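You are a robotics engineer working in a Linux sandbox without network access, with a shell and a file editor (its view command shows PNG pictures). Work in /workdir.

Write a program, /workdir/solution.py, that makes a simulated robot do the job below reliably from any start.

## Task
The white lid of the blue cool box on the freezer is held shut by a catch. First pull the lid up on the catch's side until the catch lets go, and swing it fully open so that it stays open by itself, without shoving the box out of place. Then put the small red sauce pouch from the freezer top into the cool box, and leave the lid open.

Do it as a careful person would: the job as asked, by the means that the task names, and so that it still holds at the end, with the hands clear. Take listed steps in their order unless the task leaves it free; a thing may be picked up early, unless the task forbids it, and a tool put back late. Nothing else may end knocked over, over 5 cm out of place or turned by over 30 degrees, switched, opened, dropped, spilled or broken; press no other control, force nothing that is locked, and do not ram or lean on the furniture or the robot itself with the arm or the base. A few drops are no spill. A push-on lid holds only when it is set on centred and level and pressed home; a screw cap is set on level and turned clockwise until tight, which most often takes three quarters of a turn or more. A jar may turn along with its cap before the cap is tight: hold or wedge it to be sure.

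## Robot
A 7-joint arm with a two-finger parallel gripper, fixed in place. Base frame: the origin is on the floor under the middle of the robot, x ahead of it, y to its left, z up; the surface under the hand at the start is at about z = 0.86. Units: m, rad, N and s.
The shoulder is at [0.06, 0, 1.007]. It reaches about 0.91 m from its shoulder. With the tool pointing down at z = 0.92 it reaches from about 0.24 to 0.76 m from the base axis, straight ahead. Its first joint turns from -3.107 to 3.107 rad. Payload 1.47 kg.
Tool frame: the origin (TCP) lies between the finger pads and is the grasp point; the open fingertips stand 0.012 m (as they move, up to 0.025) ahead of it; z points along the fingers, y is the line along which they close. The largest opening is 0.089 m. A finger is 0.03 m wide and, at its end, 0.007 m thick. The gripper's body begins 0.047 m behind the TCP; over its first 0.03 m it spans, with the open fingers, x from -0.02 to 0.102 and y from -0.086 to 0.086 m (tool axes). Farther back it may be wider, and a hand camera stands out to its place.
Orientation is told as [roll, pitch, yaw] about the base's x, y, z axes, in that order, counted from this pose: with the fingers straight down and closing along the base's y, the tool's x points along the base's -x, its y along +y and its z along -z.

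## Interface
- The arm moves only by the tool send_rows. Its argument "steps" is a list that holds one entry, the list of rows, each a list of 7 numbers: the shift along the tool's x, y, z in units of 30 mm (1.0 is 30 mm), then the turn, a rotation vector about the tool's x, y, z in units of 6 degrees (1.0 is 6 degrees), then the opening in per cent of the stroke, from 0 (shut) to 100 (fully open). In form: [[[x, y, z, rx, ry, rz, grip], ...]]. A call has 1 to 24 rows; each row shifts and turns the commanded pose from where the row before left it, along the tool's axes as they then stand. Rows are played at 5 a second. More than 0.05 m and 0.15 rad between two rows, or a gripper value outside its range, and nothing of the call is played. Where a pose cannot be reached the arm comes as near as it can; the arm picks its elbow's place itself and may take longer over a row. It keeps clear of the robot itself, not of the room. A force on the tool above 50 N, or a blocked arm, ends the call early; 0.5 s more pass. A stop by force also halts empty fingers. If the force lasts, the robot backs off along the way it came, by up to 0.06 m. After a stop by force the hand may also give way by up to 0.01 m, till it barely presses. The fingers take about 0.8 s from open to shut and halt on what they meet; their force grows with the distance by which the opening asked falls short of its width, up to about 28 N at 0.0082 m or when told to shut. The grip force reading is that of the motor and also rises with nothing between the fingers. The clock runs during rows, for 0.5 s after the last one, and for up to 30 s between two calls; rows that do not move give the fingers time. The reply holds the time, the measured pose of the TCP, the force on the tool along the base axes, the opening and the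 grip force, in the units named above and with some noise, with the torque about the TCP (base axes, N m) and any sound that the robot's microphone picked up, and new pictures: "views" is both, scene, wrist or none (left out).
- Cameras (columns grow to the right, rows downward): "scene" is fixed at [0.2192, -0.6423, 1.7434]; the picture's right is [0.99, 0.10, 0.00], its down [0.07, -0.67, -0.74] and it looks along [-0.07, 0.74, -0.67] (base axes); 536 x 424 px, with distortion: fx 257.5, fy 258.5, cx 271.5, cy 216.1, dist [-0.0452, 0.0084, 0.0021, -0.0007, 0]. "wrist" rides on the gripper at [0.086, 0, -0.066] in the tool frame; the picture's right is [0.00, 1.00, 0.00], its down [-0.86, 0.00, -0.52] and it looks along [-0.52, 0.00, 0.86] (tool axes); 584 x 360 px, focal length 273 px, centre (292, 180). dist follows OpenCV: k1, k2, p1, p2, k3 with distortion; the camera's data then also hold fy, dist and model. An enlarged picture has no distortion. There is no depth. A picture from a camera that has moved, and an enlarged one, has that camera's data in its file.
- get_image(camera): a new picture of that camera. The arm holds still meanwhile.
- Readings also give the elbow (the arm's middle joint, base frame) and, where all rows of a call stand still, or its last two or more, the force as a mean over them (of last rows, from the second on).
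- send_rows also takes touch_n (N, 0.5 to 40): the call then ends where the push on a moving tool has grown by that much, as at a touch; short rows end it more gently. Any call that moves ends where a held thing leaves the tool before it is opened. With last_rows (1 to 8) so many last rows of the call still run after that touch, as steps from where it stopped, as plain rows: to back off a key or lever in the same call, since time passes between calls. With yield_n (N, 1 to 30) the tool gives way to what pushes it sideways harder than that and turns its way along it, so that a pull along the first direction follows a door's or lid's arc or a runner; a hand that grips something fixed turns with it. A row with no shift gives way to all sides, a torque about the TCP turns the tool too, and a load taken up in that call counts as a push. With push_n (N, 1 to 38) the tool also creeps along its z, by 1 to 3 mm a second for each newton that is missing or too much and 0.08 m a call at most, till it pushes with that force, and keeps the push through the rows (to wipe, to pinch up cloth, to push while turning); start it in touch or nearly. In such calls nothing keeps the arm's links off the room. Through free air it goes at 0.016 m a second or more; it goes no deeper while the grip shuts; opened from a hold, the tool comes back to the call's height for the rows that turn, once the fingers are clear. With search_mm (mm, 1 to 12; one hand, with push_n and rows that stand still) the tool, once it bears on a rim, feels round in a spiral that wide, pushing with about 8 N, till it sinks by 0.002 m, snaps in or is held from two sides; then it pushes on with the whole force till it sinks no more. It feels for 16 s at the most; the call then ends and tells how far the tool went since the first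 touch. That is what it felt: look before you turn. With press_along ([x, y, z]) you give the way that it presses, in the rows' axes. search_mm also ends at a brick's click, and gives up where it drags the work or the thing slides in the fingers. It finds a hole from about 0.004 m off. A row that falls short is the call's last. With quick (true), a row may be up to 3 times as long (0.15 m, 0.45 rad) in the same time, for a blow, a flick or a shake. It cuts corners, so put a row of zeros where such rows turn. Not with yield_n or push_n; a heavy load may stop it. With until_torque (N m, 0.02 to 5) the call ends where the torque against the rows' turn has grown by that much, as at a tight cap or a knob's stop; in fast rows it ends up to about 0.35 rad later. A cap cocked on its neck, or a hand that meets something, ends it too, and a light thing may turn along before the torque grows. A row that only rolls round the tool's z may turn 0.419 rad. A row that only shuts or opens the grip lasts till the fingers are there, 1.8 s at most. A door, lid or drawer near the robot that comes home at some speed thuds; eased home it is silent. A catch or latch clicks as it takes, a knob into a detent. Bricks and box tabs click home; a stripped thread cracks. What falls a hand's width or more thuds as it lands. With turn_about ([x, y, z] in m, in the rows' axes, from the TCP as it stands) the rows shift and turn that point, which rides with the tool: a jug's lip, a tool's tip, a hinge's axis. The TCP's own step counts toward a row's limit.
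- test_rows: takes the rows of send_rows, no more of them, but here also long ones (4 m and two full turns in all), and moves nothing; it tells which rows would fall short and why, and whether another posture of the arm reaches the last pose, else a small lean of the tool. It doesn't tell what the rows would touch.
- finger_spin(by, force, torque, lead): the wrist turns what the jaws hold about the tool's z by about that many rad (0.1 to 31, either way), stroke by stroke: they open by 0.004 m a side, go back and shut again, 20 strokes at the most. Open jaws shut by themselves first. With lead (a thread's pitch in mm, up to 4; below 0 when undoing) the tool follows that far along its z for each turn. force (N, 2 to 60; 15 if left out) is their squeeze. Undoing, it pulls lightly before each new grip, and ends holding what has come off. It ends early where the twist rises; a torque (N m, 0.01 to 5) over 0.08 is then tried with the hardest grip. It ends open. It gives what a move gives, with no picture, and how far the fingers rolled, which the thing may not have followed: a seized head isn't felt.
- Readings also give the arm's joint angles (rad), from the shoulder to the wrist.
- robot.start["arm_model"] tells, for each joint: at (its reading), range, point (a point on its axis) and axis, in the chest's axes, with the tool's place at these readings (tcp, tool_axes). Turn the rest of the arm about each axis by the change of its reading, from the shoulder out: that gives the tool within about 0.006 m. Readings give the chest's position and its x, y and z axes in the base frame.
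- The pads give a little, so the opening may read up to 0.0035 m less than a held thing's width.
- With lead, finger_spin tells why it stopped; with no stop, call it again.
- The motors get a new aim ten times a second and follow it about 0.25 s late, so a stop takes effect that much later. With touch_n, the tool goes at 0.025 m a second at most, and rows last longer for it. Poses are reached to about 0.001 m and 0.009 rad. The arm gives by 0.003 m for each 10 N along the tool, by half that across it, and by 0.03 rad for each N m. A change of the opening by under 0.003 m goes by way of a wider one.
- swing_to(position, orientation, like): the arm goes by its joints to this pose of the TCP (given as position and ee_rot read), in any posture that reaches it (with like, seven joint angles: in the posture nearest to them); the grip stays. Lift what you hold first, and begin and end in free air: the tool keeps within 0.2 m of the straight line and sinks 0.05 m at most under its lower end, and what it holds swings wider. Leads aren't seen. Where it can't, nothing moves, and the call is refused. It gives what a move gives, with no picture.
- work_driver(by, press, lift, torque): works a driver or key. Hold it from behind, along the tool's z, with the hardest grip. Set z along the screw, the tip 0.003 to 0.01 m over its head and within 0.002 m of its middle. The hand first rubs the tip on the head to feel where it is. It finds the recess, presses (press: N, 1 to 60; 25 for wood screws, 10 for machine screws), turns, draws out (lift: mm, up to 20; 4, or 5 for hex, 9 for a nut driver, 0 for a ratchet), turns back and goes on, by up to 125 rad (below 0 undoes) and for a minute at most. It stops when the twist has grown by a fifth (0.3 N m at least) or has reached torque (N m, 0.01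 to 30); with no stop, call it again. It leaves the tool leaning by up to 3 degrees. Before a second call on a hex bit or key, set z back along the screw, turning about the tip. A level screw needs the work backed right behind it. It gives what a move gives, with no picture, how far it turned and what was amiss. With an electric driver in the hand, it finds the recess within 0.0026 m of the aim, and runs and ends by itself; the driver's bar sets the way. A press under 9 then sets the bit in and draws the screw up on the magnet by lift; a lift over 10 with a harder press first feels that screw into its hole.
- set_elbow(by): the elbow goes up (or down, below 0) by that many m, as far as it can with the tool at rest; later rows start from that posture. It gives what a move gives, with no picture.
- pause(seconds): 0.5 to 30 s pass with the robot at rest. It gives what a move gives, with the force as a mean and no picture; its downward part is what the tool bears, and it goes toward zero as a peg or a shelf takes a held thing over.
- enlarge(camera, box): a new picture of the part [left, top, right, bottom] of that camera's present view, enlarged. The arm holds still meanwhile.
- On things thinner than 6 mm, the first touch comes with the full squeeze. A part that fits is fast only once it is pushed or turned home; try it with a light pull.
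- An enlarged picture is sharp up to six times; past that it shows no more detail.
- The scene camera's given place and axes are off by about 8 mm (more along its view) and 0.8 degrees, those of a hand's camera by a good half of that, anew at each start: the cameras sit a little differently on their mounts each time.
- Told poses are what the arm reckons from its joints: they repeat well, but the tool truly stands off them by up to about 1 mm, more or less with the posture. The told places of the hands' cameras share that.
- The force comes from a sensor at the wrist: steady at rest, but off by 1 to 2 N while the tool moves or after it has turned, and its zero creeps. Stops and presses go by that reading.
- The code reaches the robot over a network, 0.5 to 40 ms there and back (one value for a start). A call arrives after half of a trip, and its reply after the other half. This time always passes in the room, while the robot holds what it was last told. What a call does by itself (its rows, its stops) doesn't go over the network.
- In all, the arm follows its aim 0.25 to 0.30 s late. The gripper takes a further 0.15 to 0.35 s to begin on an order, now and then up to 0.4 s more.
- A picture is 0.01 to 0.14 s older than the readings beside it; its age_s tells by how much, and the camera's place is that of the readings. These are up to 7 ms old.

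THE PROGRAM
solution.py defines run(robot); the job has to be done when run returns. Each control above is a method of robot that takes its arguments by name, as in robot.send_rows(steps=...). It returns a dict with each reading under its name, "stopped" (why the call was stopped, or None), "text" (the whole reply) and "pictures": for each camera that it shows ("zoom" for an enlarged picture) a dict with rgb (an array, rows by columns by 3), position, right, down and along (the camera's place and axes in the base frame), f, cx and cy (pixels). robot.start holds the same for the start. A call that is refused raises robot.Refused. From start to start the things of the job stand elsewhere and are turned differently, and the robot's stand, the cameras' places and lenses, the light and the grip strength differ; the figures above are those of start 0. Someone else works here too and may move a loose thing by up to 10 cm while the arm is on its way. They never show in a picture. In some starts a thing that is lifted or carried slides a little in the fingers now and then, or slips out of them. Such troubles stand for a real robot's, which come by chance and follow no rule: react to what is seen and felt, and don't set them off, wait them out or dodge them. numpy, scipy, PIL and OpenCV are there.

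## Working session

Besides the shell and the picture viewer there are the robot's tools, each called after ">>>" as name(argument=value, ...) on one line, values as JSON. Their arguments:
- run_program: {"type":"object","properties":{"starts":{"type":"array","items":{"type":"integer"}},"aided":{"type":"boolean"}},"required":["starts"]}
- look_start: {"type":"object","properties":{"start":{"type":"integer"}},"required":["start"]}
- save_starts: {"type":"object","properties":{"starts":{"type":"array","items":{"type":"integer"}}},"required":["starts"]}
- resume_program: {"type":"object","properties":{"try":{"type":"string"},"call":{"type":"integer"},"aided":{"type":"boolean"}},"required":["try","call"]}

Start 0 reads:
time: 0.0
position: [0.3262, -0.0185, 1.2295]
ee_rot: [0.0, 0.0, 0.0]
ft_force: [0.0, 0.0, 0.0]
moment: [0.0, 0.0, 0.0]
finger_gap: 0.0888
grasp_force: 0.0
joint angles: [1.525, -0.929, -0.567, 1.684, -0.571, 2.218, -2.351]
elbow: [0.0791, -0.2091, 1.2181]
chest position: [0.0002, -0.0001, 1.0069]
chest axes: [[1.0, 0.0, 0.0], [0.0, 1.0, 0.0], [0.0, 0.0, 1.0]]
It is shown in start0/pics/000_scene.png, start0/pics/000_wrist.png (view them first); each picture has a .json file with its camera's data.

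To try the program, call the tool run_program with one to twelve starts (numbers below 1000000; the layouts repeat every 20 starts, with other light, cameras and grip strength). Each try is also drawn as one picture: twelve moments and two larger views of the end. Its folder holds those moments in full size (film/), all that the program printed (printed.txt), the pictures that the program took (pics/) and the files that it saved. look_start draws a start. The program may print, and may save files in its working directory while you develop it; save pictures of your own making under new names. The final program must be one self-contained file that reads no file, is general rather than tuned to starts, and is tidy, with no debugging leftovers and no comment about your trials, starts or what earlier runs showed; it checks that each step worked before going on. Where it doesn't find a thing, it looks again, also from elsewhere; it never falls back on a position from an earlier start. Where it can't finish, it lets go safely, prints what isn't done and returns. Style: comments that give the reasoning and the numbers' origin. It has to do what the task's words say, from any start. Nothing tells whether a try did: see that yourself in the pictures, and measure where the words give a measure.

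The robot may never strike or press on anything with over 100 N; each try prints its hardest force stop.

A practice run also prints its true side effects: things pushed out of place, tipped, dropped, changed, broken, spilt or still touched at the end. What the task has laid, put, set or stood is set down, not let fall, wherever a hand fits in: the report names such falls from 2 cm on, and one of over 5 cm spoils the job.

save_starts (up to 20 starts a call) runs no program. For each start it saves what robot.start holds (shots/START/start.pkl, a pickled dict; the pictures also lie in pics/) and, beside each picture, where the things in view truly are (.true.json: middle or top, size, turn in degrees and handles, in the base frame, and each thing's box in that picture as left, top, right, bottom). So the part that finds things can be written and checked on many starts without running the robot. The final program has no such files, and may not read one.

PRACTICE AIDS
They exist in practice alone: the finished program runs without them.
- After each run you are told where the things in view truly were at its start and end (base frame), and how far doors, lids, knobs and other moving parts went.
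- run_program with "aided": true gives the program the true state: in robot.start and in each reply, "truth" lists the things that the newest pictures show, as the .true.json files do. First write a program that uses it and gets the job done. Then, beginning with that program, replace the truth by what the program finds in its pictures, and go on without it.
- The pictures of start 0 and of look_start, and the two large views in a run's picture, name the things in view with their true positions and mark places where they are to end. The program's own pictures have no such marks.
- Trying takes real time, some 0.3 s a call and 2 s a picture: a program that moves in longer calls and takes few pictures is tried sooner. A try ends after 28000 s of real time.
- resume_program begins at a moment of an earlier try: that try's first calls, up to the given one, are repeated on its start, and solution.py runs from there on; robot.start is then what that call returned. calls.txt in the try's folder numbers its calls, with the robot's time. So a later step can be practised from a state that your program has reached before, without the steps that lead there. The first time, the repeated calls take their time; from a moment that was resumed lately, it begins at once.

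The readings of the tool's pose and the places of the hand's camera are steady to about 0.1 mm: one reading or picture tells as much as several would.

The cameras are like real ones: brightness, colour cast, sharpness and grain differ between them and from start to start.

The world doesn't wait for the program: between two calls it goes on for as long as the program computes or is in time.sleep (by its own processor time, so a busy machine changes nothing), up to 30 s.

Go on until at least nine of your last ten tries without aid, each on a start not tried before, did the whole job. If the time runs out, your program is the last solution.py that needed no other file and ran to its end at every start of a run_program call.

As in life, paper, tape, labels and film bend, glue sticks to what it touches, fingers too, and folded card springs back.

```bash
cd /workdir; ls -laR . | head -50; cat start0/pics/*.json; nproc; python3 -c "import cv2, scipy, numpy; print(cv2.__version__, scipy.__version__, numpy.__version__)"
```

```text
.:
total 16
drwxr-xr-x  4 agent agent 4096 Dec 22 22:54 .
drwxr-xr-x 22 root  root  4096 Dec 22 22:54 ..
drwxr-xr-x  2 agent agent 4096 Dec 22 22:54 pics
drwxr-xr-x  3 agent agent 4096 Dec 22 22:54 start0

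./pics:
total 8
drwxr-xr-x 2 agent agent 4096 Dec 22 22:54 .
drwxr-xr-x 4 agent agent 4096 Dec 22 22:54 ..

./start0:
total 12
drwxr-xr-x 3 agent agent 4096 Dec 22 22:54 .
drwxr-xr-x 4 agent agent 4096 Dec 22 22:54 ..
drwxr-xr-x 2 agent agent 4096 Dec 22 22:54 pics

./start0/pics:
total 528
drwxr-xr-x 2 agent agent   4096 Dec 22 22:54 .
drwxr-xr-x 3 agent agent   4096 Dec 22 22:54 ..
-rw-r--r-- 1 agent agent    276 Jan  1  1970 000_scene.json
-rw-r--r-- 1 agent agent 291777 Jan  1  1970 000_scene.png
-rw-r--r-- 1 agent agent    196 Jan  1  1970 000_wrist.json
-rw-r--r-- 1 agent agent 225856 Jan  1  1970 000_wrist.png
{"position": [0.2192, -0.6423, 1.7434], "right": [0.995, 0.0999, 0.0], "down": [0.0673, -0.6704, -0.7389], "along": [-0.0738, 0.7352, -0.6738], "f": 257.5, "cx": 271.5, "cy": 216.1, "fy": 258.5, "dist": [-0.0452, 0.0084, 0.0021, -0.0007, 0], "model": "radial", "age_s": 0.035}{"position": [0.2398, -0.0182, 1.2955], "right": [0.0002, 1.0, -0.0011], "down": [0.8552, 0.0004, 0.5182], "along": [0.5182, -0.0011, -0.8552], "f": 272.7, "cx": 292.0, "cy": 180.0, "age_s": 0.05}2
4.12.0 1.16.1 2.3.5
```

View /workdir/start0/pics/000_scene.png

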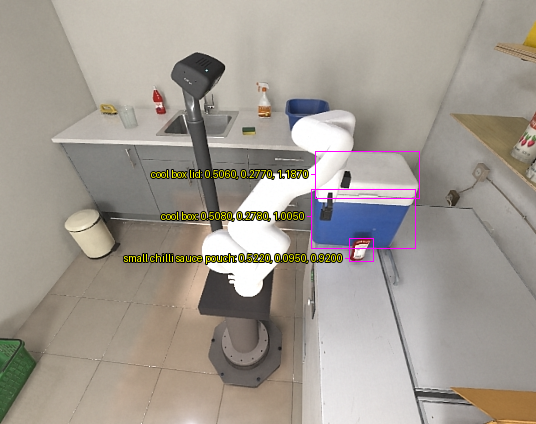

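View /workdir/start0/pics/000_wrist.png

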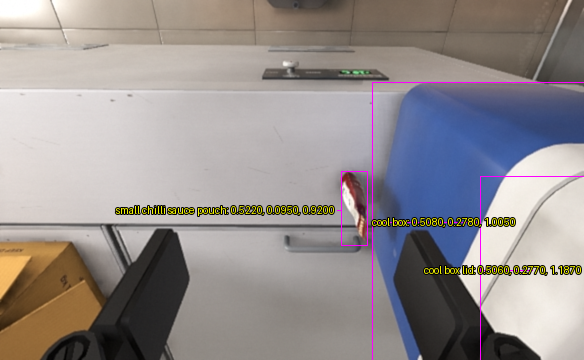

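>>> save_starts(starts=[0,1,2,3,4,5,6,7,8,9,10,11,12,13,14,15,16,17,18,19])

```text
shots/0: start.pkl, pics/000_scene.true.json, pics/000_wrist.true.json
shots/1: start.pkl, pics/000_scene.true.json, pics/000_wrist.true.json
shots/2: start.pkl, pics/000_scene.true.json, pics/000_wrist.true.json
shots/3: start.pkl, pics/000_scene.true.json, pics/000_wrist.true.json
shots/4: start.pkl, pics/000_scene.true.json, pics/000_wrist.true.json
shots/5: start.pkl, pics/000_scene.true.json, pics/000_wrist.true.json
shots/6: start.pkl, pics/000_scene.true.json, pics/000_wrist.true.json
shots/7: start.pkl, pics/000_scene.true.json, pics/000_wrist.true.json
shots/8: start.pkl, pics/000_scene.true.json, pics/000_wrist.true.json
shots/9: start.pkl, pics/000_scene.true.json, pics/000_wrist.true.json
shots/10: start.pkl, pics/000_scene.true.json, pics/000_wrist.true.json
shots/11: start.pkl, pics/000_scene.true.json, pics/000_wrist.true.json
shots/12: start.pkl, pics/000_scene.true.json, pics/000_wrist.true.json
shots/13: start.pkl, pics/000_scene.true.json, pics/000_wrist.true.json
shots/14: start.pkl, pics/000_scene.true.json, pics/000_wrist.true.json
shots/15: start.pkl, pics/000_scene.true.json, pics/000_wrist.true.json
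shots/16: start.pkl, pics/000_scene.true.json, pics/000_wrist.true.json
shots/17: start.pkl, pics/000_scene.true.json, pics/000_wrist.true.json
shots/18: start.pkl, pics/000_scene.true.json, pics/000_wrist.true.json
shots/19: start.pkl, pics/000_scene.true.json, pics/000_wrist.true.json
```

>>> look_start(start=1)

```text
time: 0.0
position: [0.4332, 0.0271, 1.2303]
ee_rot: [0.002, -0.002, -0.002]
ft_force: [0.0, 0.0, 0.0]
moment: [0.0, 0.0, 0.0]
finger_gap: 0.0889
grasp_force: 0.1
joint angles: [1.77, -0.681, -0.915, 1.435, -0.607, 2.073, -2.485]
elbow: [0.1321, -0.1479, 1.2549]
chest position: [-0.0001, -0.0001, 1.0069]
chest axes: [[1.0, 0.0, 0.0], [0.0, 1.0, 0.0], [0.0, 0.0, 1.0]]
pictures: runs/002_start1/pics/000_scene.png, runs/002_start1/pics/000_wrist.png
```

```bash
cd /workdir; ls shots/0 shots/0/pics; cat shots/0/pics/*.true.json; echo; python3 -c "
import pickle, json
s=pickle.load(open('shots/0/start.pkl','rb'))
for k,v in s.items():
    if k=='pictures':
        for c,p in v.items(): print(c,{a:(b if a!='rgb' else b.shape) for a,b in p.items()})
    else: print(k, repr(v))
for i in range(20):
    s=pickle.load(open(f'shots/{i}/start.pkl','rb'))
    t=json.load(open(f'shots/{i}/pics/000_scene.true.json'))
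    print(i, s['position'], s['chest position'] if 'chest position' in s else '', s['pictures']['scene']['position'])
    for o in (t if isinstance(t,list) else [t]): print('   ',o)
"
```

```text
shots/0:
pics
start.pkl

shots/0/pics:
000_scene.json
000_scene.png
000_scene.true.json
000_wrist.json
000_wrist.png
000_wrist.true.json
{"time_s": 0.0, "things": [{"name": "cool box lid", "centre": [0.506, 0.277, 1.187], "handles": [[0.506, 0.141, 1.157]], "moves": "turns", "axis": [-1.0, 0.0, -0.01], "pivot": [0.506, 0.408, 1.151], "now": -0.0, "shut_open": [0.0, 105.0], "box": [315, 151, 419, 198]}, {"name": "small chilli sauce pouch", "centre": [0.522, 0.095, 0.92], "size": [0.083, 0.039, 0.12], "yaw": -163.0, "tilt": 0, "foot_top_z": [0.86, 0.98], "box": [349, 238, 373, 261]}, {"name": "cool box", "centre": [0.508, 0.278, 1.005], "size": [0.37, 0.256, 0.288], "yaw": 0.0, "tilt": 1, "foot_top_z": [0.86, 1.151], "box": [311, 189, 415, 248]}]}{"time_s": 0.0, "things": [{"name": "cool box lid", "centre": [0.506, 0.277, 1.187], "handles": [[0.506, 0.141, 1.157]], "moves": "turns", "axis": [-1.0, 0.0, -0.01], "pivot": [0.506, 0.408, 1.151], "now": -0.0, "shut_open": [0.0, 105.0], "box": [480, 176, 584, 360]}, {"name": "small chilli sauce pouch", "centre": [0.522, 0.095, 0.92], "size": [0.083, 0.039, 0.12], "yaw": -163.0, "tilt": 0, "foot_top_z": [0.86, 0.98], "box": [341, 171, 367, 245]}, {"name": "cool box", "centre": [0.508, 0.278, 1.005], "size": [0.37, 0.256, 0.288], "yaw": 0.0, "tilt": 1, "foot_top_z": [0.86, 1.151], "box": [372, 82, 584, 360]}]}
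stopped None
text 'time: 0.0\nposition: [0.3262, -0.0185, 1.2295]\nee_rot: [0.0, 0.0, 0.0]\nft_force: [0.0, 0.0, 0.0]\nmoment: [0.0, 0.0, 0.0]\nfinger_gap: 0.0888\ngrasp_force: 0.0\njoint angles: [1.525, -0.929, -0.567, 1.684, -0.571, 2.218, -2.351]\nelbow: [0.0791, -0.2091, 1.2181]\nchest position: [0.0002, -0.0001, 1.0069]\nchest axes: [[1.0, 0.0, 0.0], [0.0, 1.0, 0.0], [0.0, 0.0, 1.0]]'
time 0.0
position [0.3262, -0.0185, 1.2295]
ee_rot [0.0, 0.0, 0.0]
ft_force [0.0, 0.0, 0.0]
moment [0.0, 0.0, 0.0]
finger_gap 0.0888
grasp_force 0.0
joint angles [1.525, -0.929, -0.567, 1.684, -0.571, 2.218, -2.351]
elbow [0.0791, -0.2091, 1.2181]
chest position [0.0002, -0.0001, 1.0069]
chest axes [[1.0, 0.0, 0.0], [0.0, 1.0, 0.0], [0.0, 0.0, 1.0]]
scene {'position': array([ 0.2192, -0.6423,  1.7434]), 'right': array([0.995 , 0.0999, 0.    ]), 'down': array([ 0.0673, -0.6704, -0.7389]), 'along': array([-0.0738,  0.7352, -0.6738]), 'f': 257.5, 'cx': 271.5, 'cy': 216.1, 'fy': 258.5, 'dist': array([-0.0452,  0.0084,  0.0021, -0.0007,  0.    ]), 'model': 'radial', 'age_s': 0.035, 'rgb': (424, 536, 3)}
wrist {'position': array([ 0.2398, -0.0182,  1.2955]), 'right': array([ 2.0e-04,  1.0e+00, -1.1e-03]), 'down': array([8.552e-01, 4.000e-04, 5.182e-01]), 'along': array([ 0.5182, -0.0011, -0.8552]), 'f': 272.7, 'cx': 292.0, 'cy': 180.0, 'age_s': 0.05, 'rgb': (360, 584, 3)}
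arm_model {'at': [1.52507, -0.92921, -0.56793, 1.68512, -0.57072, 2.21796, -2.35043], 'range': [[-3.05433, 3.05433], [-2.02458, 2.05949], [-3.05433, 3.05433], [-0.05236, 3.15905], [-3.05433, 3.05433], [-1.65806, 3.10669], [-3.05433, 3.05433]], 'point': [[0.06, 0.0, 0.0], [0.06, 0.0, 0.0], [0.0493, -0.2345, 0.1754], [0.0787, -0.2093, 0.2108], [0.2729, -0.0723, 0.4693], [0.2729, -0.0723, 0.4693], [0.3264, -0.0183, 0.3723]], 'axis': [[0.0, 0.0, 1.0], [-0.999, 0.0457, 0.0], [-0.0366, -0.8003, 0.5985], [-0.8274, 0.3601, 0.4309], [0.5609, 0.5676, 0.6027], [-0.7112, 0.703, -0.0001], [-0.0001, -0.0003, -1.0]], 'slides': [False, False, False, False, False, False, False], 'tcp': [0.3263, -0.0183, 0.2225], 'tool_axes': [[-1.0, -0.0001, 0.0001], [-0.0001, 1.0, -0.0003], [-0.0001, -0.0003, -1.0]]}
0 [0.3262, -0.0185, 1.2295] [0.0002, -0.0001, 1.0069] [ 0.2192 -0.6423  1.7434]
    {'time_s': 0.0, 'things': [{'name': 'cool box lid', 'centre': [0.506, 0.277, 1.187], 'handles': [[0.506, 0.141, 1.157]], 'moves': 'turns', 'axis': [-1.0, 0.0, -0.01], 'pivot': [0.506, 0.408, 1.151], 'now': -0.0, 'shut_open': [0.0, 105.0], 'box': [315, 151, 419, 198]}, {'name': 'small chilli sauce pouch', 'centre': [0.522, 0.095, 0.92], 'size': [0.083, 0.039, 0.12], 'yaw': -163.0, 'tilt': 0, 'foot_top_z': [0.86, 0.98], 'box': [349, 238, 373, 261]}, {'name': 'cool box', 'centre': [0.508, 0.278, 1.005], 'size': [0.37, 0.256, 0.288], 'yaw': 0.0, 'tilt': 1, 'foot_top_z': [0.86, 1.151], 'box': [311, 189, 415, 248]}]}
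1 [0.4332, 0.0271, 1.2303] [-0.0001, -0.0001, 1.0069] [ 0.3993 -0.4966  1.9006]
    {'time_s': 0.0, 'things': [{'name': 'cool box lid', 'centre': [0.518, -0.127, 1.187], 'handles': [[0.422, -0.223, 1.157]], 'moves': 'turns', 'axis': [-0.71, 0.71, -0.01], 'pivot': [0.611, -0.034, 1.151], 'now': -0.0, 'shut_open': [0.0, 105.0], 'box': [266, 140, 383, 255]}, {'name': 'small chilli sauce pouch', 'centre': [0.239, -0.514, 0.92], 'size': [0.083, 0.039, 0.12], 'yaw': -45.0, 'tilt': 0, 'foot_top_z': [0.86, 0.98], 'box': [223, 286, 239, 303]}, {'name': 'cool box', 'centre': [0.52, -0.127, 1.005], 'size': [0.37, 0.256, 0.288], 'yaw': -45.0, 'tilt': 1, 'foot_top_z': [0.86, 1.151], 'box': [266, 181, 377, 265]}, {'name': 'cool box handle', 'centre': [0.613, -0.029, 1.085], 'handles': [[0.649, 0.003, 1.08]], 'moves': 'turns', 'axis': [0.71, -0.71, 0.01], 'pivot': [0.519, -0.127, 1.099], 'now': -96.0, 'shut_open': [-96.0, 96.0], 'box': [352, 208, 385, 244]}]}
2 [0.3249, 0.0301, 1.23] [0.0001, -0.0, 1.0069] [ 0.4016 -0.6444  1.9019]
    {'time_s': 0.0, 'things': [{'name': 'cool box lid', 'centre': [0.518, -0.127, 1.187], 'handles': [[0.422, -0.223, 1.157]], 'moves': 'turns', 'axis': [-0.71, 0.71, -0.01], 'pivot': [0.611, -0.034, 1.151], 'now': -0.0, 'shut_open': [0.0, 105.0], 'box': [194, 165, 323, 266]}, {'name': 'small chilli sauce pouch', 'centre': [0.3, -0.424, 0.92], 'size': [0.083, 0.039, 0.12], 'yaw': 171.0, 'tilt': 0, 'foot_top_z': [0.86, 0.98], 'box': [202, 334, 231, 348]}, {'name': 'cool box', 'centre': [0.52, -0.127, 1.005], 'size': [0.37, 0.256, 0.288], 'yaw': -45.0, 'tilt': 1, 'foot_top_z': [0.86, 1.151], 'box': [196, 214, 322, 297]}, {'name': 'cool box handle', 'centre': [0.613, -0.029, 1.085], 'handles': [[0.649, 0.003, 1.08]], 'moves': 'turns', 'axis': [0.71, -0.71, 0.01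], 'pivot': [0.519, -0.127, 1.099], 'now': -96.0, 'shut_open': [-96.0, 96.0], 'box': [309, 206, 328, 249]}]}
3 [0.3123, 0.088, 1.2297] [0.0, 0.0, 1.0071] [0.4024 0.4971 1.9008]
    {'time_s': 0.0, 'things': [{'name': 'cool box lid', 'centre': [0.456, 0.277, 1.187], 'handles': [[0.456, 0.141, 1.157]], 'moves': 'turns', 'axis': [-1.0, 0.0, -0.01], 'pivot': [0.456, 0.408, 1.151], 'now': -0.0, 'shut_open': [0.0, 105.0], 'box': [228, 169, 394, 326]}, {'name': 'small chilli sauce pouch', 'centre': [0.477, -0.276, 0.92], 'size': [0.083, 0.039, 0.12], 'yaw': -83.0, 'tilt': 0, 'foot_top_z': [0.86, 0.98], 'box': [372, 132, 391, 163]}, {'name': 'cool box', 'centre': [0.458, 0.278, 1.005], 'size': [0.37, 0.256, 0.288], 'yaw': 0.0, 'tilt': 1, 'foot_top_z': [0.86, 1.151], 'box': [228, 238, 342, 327]}, {'name': 'cool box handle', 'centre': [0.454, 0.413, 1.085], 'handles': [[0.457, 0.462, 1.08]], 'moves': 'turns', 'axis': [1.0, 0.0, 0.01], 'pivot': [0.457, 0.278, 1.099], 'now': -96.0, 'shut_open': [-96.0, 96.0], 'box': [215, 235, 347, 348]}]}
4 [0.4292, 0.0576, 1.2285] [-0.0001, 0.0002, 1.0069] [ 0.2196 -0.6437  1.742 ]
    {'time_s': 0.0, 'things': [{'name': 'cool box lid', 'centre': [0.589, -0.127, 1.187], 'handles': [[0.493, -0.223, 1.157]], 'moves': 'turns', 'axis': [-0.71, 0.71, -0.01], 'pivot': [0.681, -0.034, 1.151], 'now': -0.0, 'shut_open': [0.0, 105.0], 'box': [332, 157, 467, 264]}, {'name': 'small chilli sauce pouch', 'centre': [0.338, -0.432, 0.92], 'size': [0.083, 0.039, 0.12], 'yaw': 49.0, 'tilt': 0, 'foot_top_z': [0.86, 0.98], 'box': [304, 299, 322, 326]}, {'name': 'cool box', 'centre': [0.59, -0.127, 1.005], 'size': [0.37, 0.256, 0.288], 'yaw': -45.0, 'tilt': 1, 'foot_top_z': [0.86, 1.151], 'box': [321, 193, 443, 295]}, {'name': 'cool box handle', 'centre': [0.684, -0.029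, 1.085], 'handles': [[0.72, 0.003, 1.08]], 'moves': 'turns', 'axis': [0.71, -0.71, 0.01], 'pivot': [0.59, -0.127, 1.099], 'now': -96.0, 'shut_open': [-96.0, 96.0], 'box': [440, 229, 459, 254]}]}
5 [0.3223, 0.0498, 1.2295] [-0.0, -0.0, 1.007] [ 0.2214 -0.641   1.7453]
    {'time_s': 0.0, 'things': [{'name': 'cool box lid', 'centre': [0.456, 0.427, 1.187], 'handles': [[0.456, 0.291, 1.157]], 'moves': 'turns', 'axis': [-1.0, 0.0, -0.01], 'pivot': [0.456, 0.558, 1.151], 'now': -0.0, 'shut_open': [0.0, 105.0], 'box': [246, 191, 320, 226]}, {'name': 'small chilli sauce pouch', 'centre': [0.511, 0.252, 0.92], 'size': [0.083, 0.039, 0.12], 'yaw': 4.0, 'tilt': 0, 'foot_top_z': [0.86, 0.98], 'box': [289, 254, 305, 275]}, {'name': 'cool box', 'centre': [0.458, 0.428, 1.005], 'size': [0.37, 0.256, 0.288], 'yaw': 0.0, 'tilt': 1, 'foot_top_z': [0.86, 1.151], 'box': [244, 219, 320, 270]}]}
6 [0.3264, 0.0186, 1.2294] [0.0001, 0.0002, 1.0068] [ 0.0513 -0.6434  1.7424]
    {'time_s': 0.0, 'things': [{'name': 'cool box lid', 'centre': [0.553, -0.162, 1.187], 'handles': [[0.457, -0.259, 1.157]], 'moves': 'turns', 'axis': [-0.71, 0.71, -0.01], 'pivot': [0.646, -0.07, 1.151], 'now': -0.0, 'shut_open': [0.0, 105.0], 'box': [330, 152, 462, 246]}, {'name': 'small chilli sauce pouch', 'centre': [0.128, -0.397, 0.92], 'size': [0.083, 0.039, 0.12], 'yaw': 24.0, 'tilt': 0, 'foot_top_z': [0.86, 0.98], 'box': [272, 303, 294, 331]}, {'name': 'cool box', 'centre': [0.555, -0.163, 1.005], 'size': [0.37, 0.256, 0.288], 'yaw': -45.0, 'tilt': 1, 'foot_top_z': [0.86, 1.151], 'box': [322, 194, 447, 288]}, {'name': 'cool box handle', 'centre': [0.649, -0.064, 1.085], 'handles': [[0.685, -0.032, 1.08]], 'moves': 'turns', 'axis': [0.71, -0.71, 0.01], 'pivot': [0.555, -0.162, 1.099], 'now': -96.0, 'shut_open': [-96.0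, 96.0]}]}
7 [0.431, 0.0466, 1.2292] [-0.0, -0.0002, 1.0069] [ 0.2308 -0.6432  1.7364]
    {'time_s': 0.0, 'things': [{'name': 'cool box lid', 'centre': [0.553, -0.162, 1.187], 'handles': [[0.457, -0.259, 1.157]], 'moves': 'turns', 'axis': [-0.71, 0.71, -0.01], 'pivot': [0.646, -0.07, 1.151], 'now': -0.0, 'shut_open': [0.0, 105.0], 'box': [113, 172, 262, 266]}, {'name': 'small chilli sauce pouch', 'centre': [0.402, -0.353, 0.92], 'size': [0.083, 0.039, 0.12], 'yaw': 101.0, 'tilt': 0, 'foot_top_z': [0.86, 0.98], 'box': [202, 321, 232, 347]}, {'name': 'cool box', 'centre': [0.555, -0.163, 1.005], 'size': [0.37, 0.256, 0.288], 'yaw': -45.0, 'tilt': 1, 'foot_top_z': [0.86, 1.151], 'box': [119, 216, 262, 314]}, {'name': 'cool box handle', 'centre': [0.649, -0.064, 1.085], 'handles': [[0.685, -0.032, 1.08]], 'moves': 'turns', 'axis': [0.71, -0.71, 0.01], 'pivot': [0.555, -0.162, 1.099], 'now': -96.0, 'shut_open': [-96.0, 96.0], 'box': [252, 189, 260, 220]}]}
8 [0.3148, 0.0793, 1.2294] [0.0001, 0.0, 1.007] [0.3984 0.4978 1.9004]
    {'time_s': 0.0, 'things': [{'name': 'cool box lid', 'centre': [0.456, 0.227, 1.187], 'handles': [[0.456, 0.091, 1.157]], 'moves': 'turns', 'axis': [-1.0, 0.0, -0.01], 'pivot': [0.456, 0.358, 1.151], 'now': -0.0, 'shut_open': [0.0, 105.0], 'box': [102, 151, 268, 305]}, {'name': 'small chilli sauce pouch', 'centre': [0.485, -0.157, 0.92], 'size': [0.083, 0.039, 0.12], 'yaw': 33.0, 'tilt': 0, 'foot_top_z': [0.86, 0.98], 'box': [129, 148, 152, 179]}, {'name': 'cool box', 'centre': [0.458, 0.228, 1.005], 'size': [0.37, 0.256, 0.288], 'yaw': 0.0, 'tilt': 1, 'foot_top_z': [0.86, 1.151], 'box': [157, 213, 268, 306]}, {'name': 'cool box handle', 'centre': [0.454, 0.363, 1.085], 'handles': [[0.457, 0.412, 1.08]], 'moves': 'turns', 'axis': [1.0, 0.0, 0.01], 'pivot':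 [0.457, 0.228, 1.099], 'now': -96.0, 'shut_open': [-96.0, 96.0], 'box': [154, 210, 284, 325]}]}
9 [0.3254, -0.0288, 1.2295] [-0.0001, 0.0, 1.0071] [ 0.052  -0.4931  1.9029]
    {'time_s': 0.0, 'things': [{'name': 'cool box lid', 'centre': [0.506, 0.277, 1.187], 'handles': [[0.506, 0.141, 1.157]], 'moves': 'turns', 'axis': [-1.0, 0.0, -0.01], 'pivot': [0.506, 0.408, 1.151], 'now': -0.0, 'shut_open': [0.0, 105.0], 'box': [278, 149, 393, 216]}, {'name': 'small chilli sauce pouch', 'centre': [0.575, -0.002, 0.92], 'size': [0.083, 0.039, 0.12], 'yaw': 67.0, 'tilt': 0, 'foot_top_z': [0.86, 0.98], 'box': [363, 257, 376, 290]}, {'name': 'cool box', 'centre': [0.508, 0.278, 1.005], 'size': [0.37, 0.256, 0.288], 'yaw': 0.0, 'tilt': 1, 'foot_top_z': [0.86, 1.151], 'box': [278, 176, 391, 253]}]}
10 [0.4296, -0.0587, 1.2294] [-0.0, 0.0001, 1.0069] [0.0552 0.4957 1.9025]
    {'time_s': 0.0, 'things': [{'name': 'cool box lid', 'centre': [0.456, 0.277, 1.187], 'handles': [[0.456, 0.141, 1.157]], 'moves': 'turns', 'axis': [-1.0, 0.0, -0.01], 'pivot': [0.456, 0.408, 1.151], 'now': -0.0, 'shut_open': [0.0, 105.0], 'box': [185, 206, 313, 331]}, {'name': 'small chilli sauce pouch', 'centre': [0.474, -0.259, 0.92], 'size': [0.083, 0.039, 0.12], 'yaw': -60.0, 'tilt': 0, 'foot_top_z': [0.86, 0.98], 'box': [335, 207, 345, 235]}, {'name': 'cool box', 'centre': [0.458, 0.278, 1.005], 'size': [0.37, 0.256, 0.288], 'yaw': 0.0, 'tilt': 1, 'foot_top_z': [0.86, 1.151], 'box': [188, 255, 313, 355]}]}
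11 [0.4297, -0.0589, 1.2294] [0.0001, 0.0001, 1.0069] [0.0539 0.4966 1.7414]
    {'time_s': 0.0, 'things': [{'name': 'cool box lid', 'centre': [0.506, 0.277, 1.187], 'handles': [[0.506, 0.141, 1.157]], 'moves': 'turns', 'axis': [-1.0, 0.0, -0.01], 'pivot': [0.506, 0.408, 1.151], 'now': -0.0, 'shut_open': [0.0, 105.0], 'box': [172, 123, 296, 233]}, {'name': 'small chilli sauce pouch', 'centre': [0.378, -0.218, 0.92], 'size': [0.083, 0.039, 0.12], 'yaw': 174.0, 'tilt': 0, 'foot_top_z': [0.86, 0.98], 'box': [334, 154, 353, 180]}, {'name': 'cool box', 'centre': [0.508, 0.278, 1.005], 'size': [0.37, 0.256, 0.288], 'yaw': 0.0, 'tilt': 1, 'foot_top_z': [0.86, 1.151], 'box': [176, 168, 296, 261]}]}
12 [0.3252, -0.0314, 1.2296] [-0.0, 0.0, 1.007] [0.2243 0.6464 1.9016]
    {'time_s': 0.0, 'things': [{'name': 'cool box lid', 'centre': [0.506, 0.327, 1.187], 'handles': [[0.506, 0.191, 1.157]], 'moves': 'turns', 'axis': [-1.0, 0.0, -0.01], 'pivot': [0.506, 0.458, 1.151], 'now': -0.0, 'shut_open': [0.0, 105.0], 'box': [230, 171, 358, 291]}, {'name': 'small chilli sauce pouch', 'centre': [0.501, -0.262, 0.92], 'size': [0.083, 0.039, 0.12], 'yaw': 157.0, 'tilt': 0, 'foot_top_z': [0.86, 0.98], 'box': [371, 168, 390, 195]}, {'name': 'cool box', 'centre': [0.508, 0.328, 1.005], 'size': [0.37, 0.256, 0.288], 'yaw': 0.0, 'tilt': 1, 'foot_top_z': [0.86, 1.151], 'box': [230, 216, 355, 310]}]}
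13 [0.4337, -0.0087, 1.2296] [0.0001, -0.0, 1.0072] [0.3998 0.4991 1.9001]
    {'time_s': 0.0, 'things': [{'name': 'cool box lid', 'centre': [0.456, 0.277, 1.187], 'handles': [[0.456, 0.141, 1.157]], 'moves': 'turns', 'axis': [-1.0, 0.0, -0.01], 'pivot': [0.456, 0.408, 1.151], 'now': -0.0, 'shut_open': [0.0, 105.0], 'box': [185, 123, 308, 214]}, {'name': 'small chilli sauce pouch', 'centre': [0.397, 0.069, 0.92], 'size': [0.083, 0.039, 0.12], 'yaw': -175.0, 'tilt': 0, 'foot_top_z': [0.86, 0.98]}, {'name': 'cool box', 'centre': [0.458, 0.278, 1.005], 'size': [0.37, 0.256, 0.288], 'yaw': 0.0, 'tilt': 1, 'foot_top_z': [0.86, 1.151], 'box': [201, 201, 301, 218]}, {'name': 'cool box handle', 'centre': [0.454, 0.413, 1.085], 'handles': [[0.457, 0.462, 1.08]], 'moves': 'turns', 'axis': [1.0, 0.0, 0.01], 'pivot': [0.457, 0.278, 1.099], 'now': -96.0, 'shut_open': [-96.0, 96.0], 'box': [196, 192, 309, 233]}]}
14 [0.4289, -0.0605, 1.2289] [-0.0, 0.0, 1.007] [0.4012 0.4939 1.902 ]
    {'time_s': 0.0, 'things': [{'name': 'cool box lid', 'centre': [0.506, 0.277, 1.187], 'handles': [[0.506, 0.141, 1.157]], 'moves': 'turns', 'axis': [-1.0, 0.0, -0.01], 'pivot': [0.506, 0.408, 1.151], 'now': -0.0, 'shut_open': [0.0, 105.0], 'box': [176, 250, 310, 354]}, {'name': 'small chilli sauce pouch', 'centre': [0.582, -0.164, 0.92], 'size': [0.083, 0.039, 0.12], 'yaw': -127.0, 'tilt': 0, 'foot_top_z': [0.86, 0.98], 'box': [249, 211, 262, 233]}, {'name': 'cool box', 'centre': [0.508, 0.278, 1.005], 'size': [0.37, 0.256, 0.288], 'yaw': 0.0, 'tilt': 1, 'foot_top_z': [0.86, 1.151], 'box': [183, 309, 308, 362]}]}
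15 [0.3273, -0.0013, 1.23] [-0.0002, -0.0001, 1.007] [0.3964 0.4978 1.9009]
    {'time_s': 0.0, 'things': [{'name': 'cool box lid', 'centre': [0.233, 0.553, 1.187], 'handles': [[0.329, 0.457, 1.157]], 'moves': 'turns', 'axis': [-0.71, -0.71, -0.01], 'pivot': [0.141, 0.646, 1.151], 'now': -0.0, 'shut_open': [0.0, 105.0], 'box': [258, 213, 400, 384]}, {'name': 'small chilli sauce pouch', 'centre': [0.572, 0.145, 0.92], 'size': [0.083, 0.039, 0.12], 'yaw': 152.0, 'tilt': 0, 'foot_top_z': [0.86, 0.98], 'box': [126, 321, 164, 339]}, {'name': 'cool box', 'centre': [0.233, 0.555, 1.005], 'size': [0.37, 0.256, 0.288], 'yaw': 45.0, 'tilt': 1, 'foot_top_z': [0.86, 1.151], 'box': [258, 250, 347, 384]}]}
16 [0.3275, 0.0023, 1.2292] [0.0002, 0.0001, 1.007] [ 0.049  -0.4938  1.9021]
    {'time_s': 0.0, 'things': [{'name': 'cool box lid', 'centre': [0.506, 0.327, 1.187], 'handles': [[0.506, 0.191, 1.157]], 'moves': 'turns', 'axis': [-1.0, 0.0, -0.01], 'pivot': [0.506, 0.458, 1.151], 'now': -0.0, 'shut_open': [0.0, 105.0], 'box': [365, 153, 468, 210]}, {'name': 'small chilli sauce pouch', 'centre': [0.499, 0.127, 0.92], 'size': [0.083, 0.039, 0.12], 'yaw': -133.0, 'tilt': 0, 'foot_top_z': [0.86, 0.98], 'box': [385, 241, 405, 263]}, {'name': 'cool box', 'centre': [0.508, 0.328, 1.005], 'size': [0.37, 0.256, 0.288], 'yaw': 0.0, 'tilt': 1, 'foot_top_z': [0.86, 1.151], 'box': [351, 163, 461, 247]}]}
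17 [0.4272, 0.0714, 1.2291] [-0.0002, -0.0, 1.007] [ 0.0543 -0.4952  1.9022]
    {'time_s': 0.0, 'things': [{'name': 'cool box lid', 'centre': [0.589, -0.127, 1.187], 'handles': [[0.493, -0.223, 1.157]], 'moves': 'turns', 'axis': [-0.71, 0.71, -0.01], 'pivot': [0.681, -0.034, 1.151], 'now': -0.0, 'shut_open': [0.0, 105.0], 'box': [260, 166, 378, 238]}, {'name': 'small chilli sauce pouch', 'centre': [0.416, -0.348, 0.92], 'size': [0.083, 0.039, 0.12], 'yaw': 67.0, 'tilt': 0, 'foot_top_z': [0.86, 0.98], 'box': [310, 292, 325, 324]}, {'name': 'cool box', 'centre': [0.59, -0.127, 1.005], 'size': [0.37, 0.256, 0.288], 'yaw': -45.0, 'tilt': 1, 'foot_top_z': [0.86, 1.151], 'box': [259, 206, 374, 277]}, {'name': 'cool box handle', 'centre': [0.684, -0.029, 1.085], 'handles': [[0.72, 0.003, 1.08]], 'moves': 'turns', 'axis': [0.71, -0.71, 0.01], 'pivot': [0.59, -0.127, 1.099], 'now': -96.0, 'shut_open': [-96.0, 96.0], 'box': [259, 179, 265, 209]}]}
18 [0.3142, 0.0815, 1.2297] [-0.0001, -0.0, 1.0071] [0.403  0.4982 1.9006]
    {'time_s': 0.0, 'things': [{'name': 'cool box lid', 'centre': [0.506, 0.277, 1.187], 'handles': [[0.506, 0.141, 1.157]], 'moves': 'turns', 'axis': [-1.0, 0.0, -0.01], 'pivot': [0.506, 0.408, 1.151], 'now': -0.0, 'shut_open': [0.0, 105.0], 'box': [253, 164, 399, 320]}, {'name': 'small chilli sauce pouch', 'centre': [0.603, -0.234, 0.92], 'size': [0.083, 0.039, 0.12], 'yaw': -82.0, 'tilt': 0, 'foot_top_z': [0.86, 0.98], 'box': [391, 156, 416, 182]}, {'name': 'cool box', 'centre': [0.508, 0.278, 1.005], 'size': [0.37, 0.256, 0.288], 'yaw': 0.0, 'tilt': 1, 'foot_top_z': [0.86, 1.151], 'box': [253, 212, 363, 320]}, {'name': 'cool box handle', 'centre': [0.504, 0.413, 1.085], 'handles': [[0.507, 0.462, 1.08]], 'moves': 'turns', 'axis': [1.0, 0.0, 0.01], 'pivot': [0.507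, 0.278, 1.099], 'now': -96.0, 'shut_open': [-96.0, 96.0], 'box': [237, 207, 359, 335]}]}
19 [0.3265, -0.0167, 1.2295] [0.0001, -0.0, 1.0068] [0.3989 0.4976 1.9004]
    {'time_s': 0.0, 'things': [{'name': 'cool box lid', 'centre': [0.303, 0.483, 1.187], 'handles': [[0.4, 0.387, 1.157]], 'moves': 'turns', 'axis': [-0.71, -0.71, -0.01], 'pivot': [0.211, 0.575, 1.151], 'now': -0.0, 'shut_open': [0.0, 105.0], 'box': [231, 188, 354, 341]}, {'name': 'small chilli sauce pouch', 'centre': [0.361, 0.258, 0.92], 'size': [0.083, 0.039, 0.12], 'yaw': -40.0, 'tilt': 0, 'foot_top_z': [0.86, 0.98], 'box': [235, 213, 258, 227]}, {'name': 'cool box', 'centre': [0.304, 0.484, 1.005], 'size': [0.37, 0.256, 0.288], 'yaw': 45.0, 'tilt': 1, 'foot_top_z': [0.86, 1.151]}]}
```

```bash
cd /workdir; mkdir -p dev; cat > dev/mont.py <<'E'
import cv2, numpy as np, sys
def mont(files, cols, out, scale=1.0, labels=None):
    ims=[cv2.imread(f) if isinstance(f,str) else f for f in files]
    h=max(i.shape[0] for i in ims); w=max(i.shape[1] for i in ims)
    rows=(len(ims)+cols-1)//cols
    M=np.zeros((rows*h,cols*w,3),np.uint8)
    for k,i in enumerate(ims):
        i=i.copy()
        cv2.putText(i,str(labels[k] if labels else k),(5,20),0,0.7,(0,255,255),2)
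        M[k//cols*h:k//cols*h+i.shape[0],k%cols*w:k%cols*w+i.shape[1]]=i
    if scale!=1: M=cv2.resize(M,None,fx=scale,fy=scale,interpolation=cv2.INTER_AREA if scale<1 else cv2.INTER_CUBIC)
    cv2.imwrite(out,M)
if __name__=='__main__':
    mont(sys.argv[3:],int(sys.argv[2]),sys.argv[1],labels=[f.split('/')[-1][:-4] for f in sys.argv[3:]])
E
python3 -c "
import sys; sys.path.insert(0,'dev')
from mont import mont
mont([f'shots/{i}/pics/000_scene.png' for i in range(0,12)],4,'dev/sc_a.png',labels=list(range(12)))
mont([f'shots/{i}/pics/000_scene.png' for i in range(12,20)],4,'dev/sc_b.png',labels=list(range(12,20)))
mont([f'shots/{i}/pics/000_wrist.png' for i in range(0,20)],4,'dev/wr_a.png',0.85)
"
```

```text
(no output)
```

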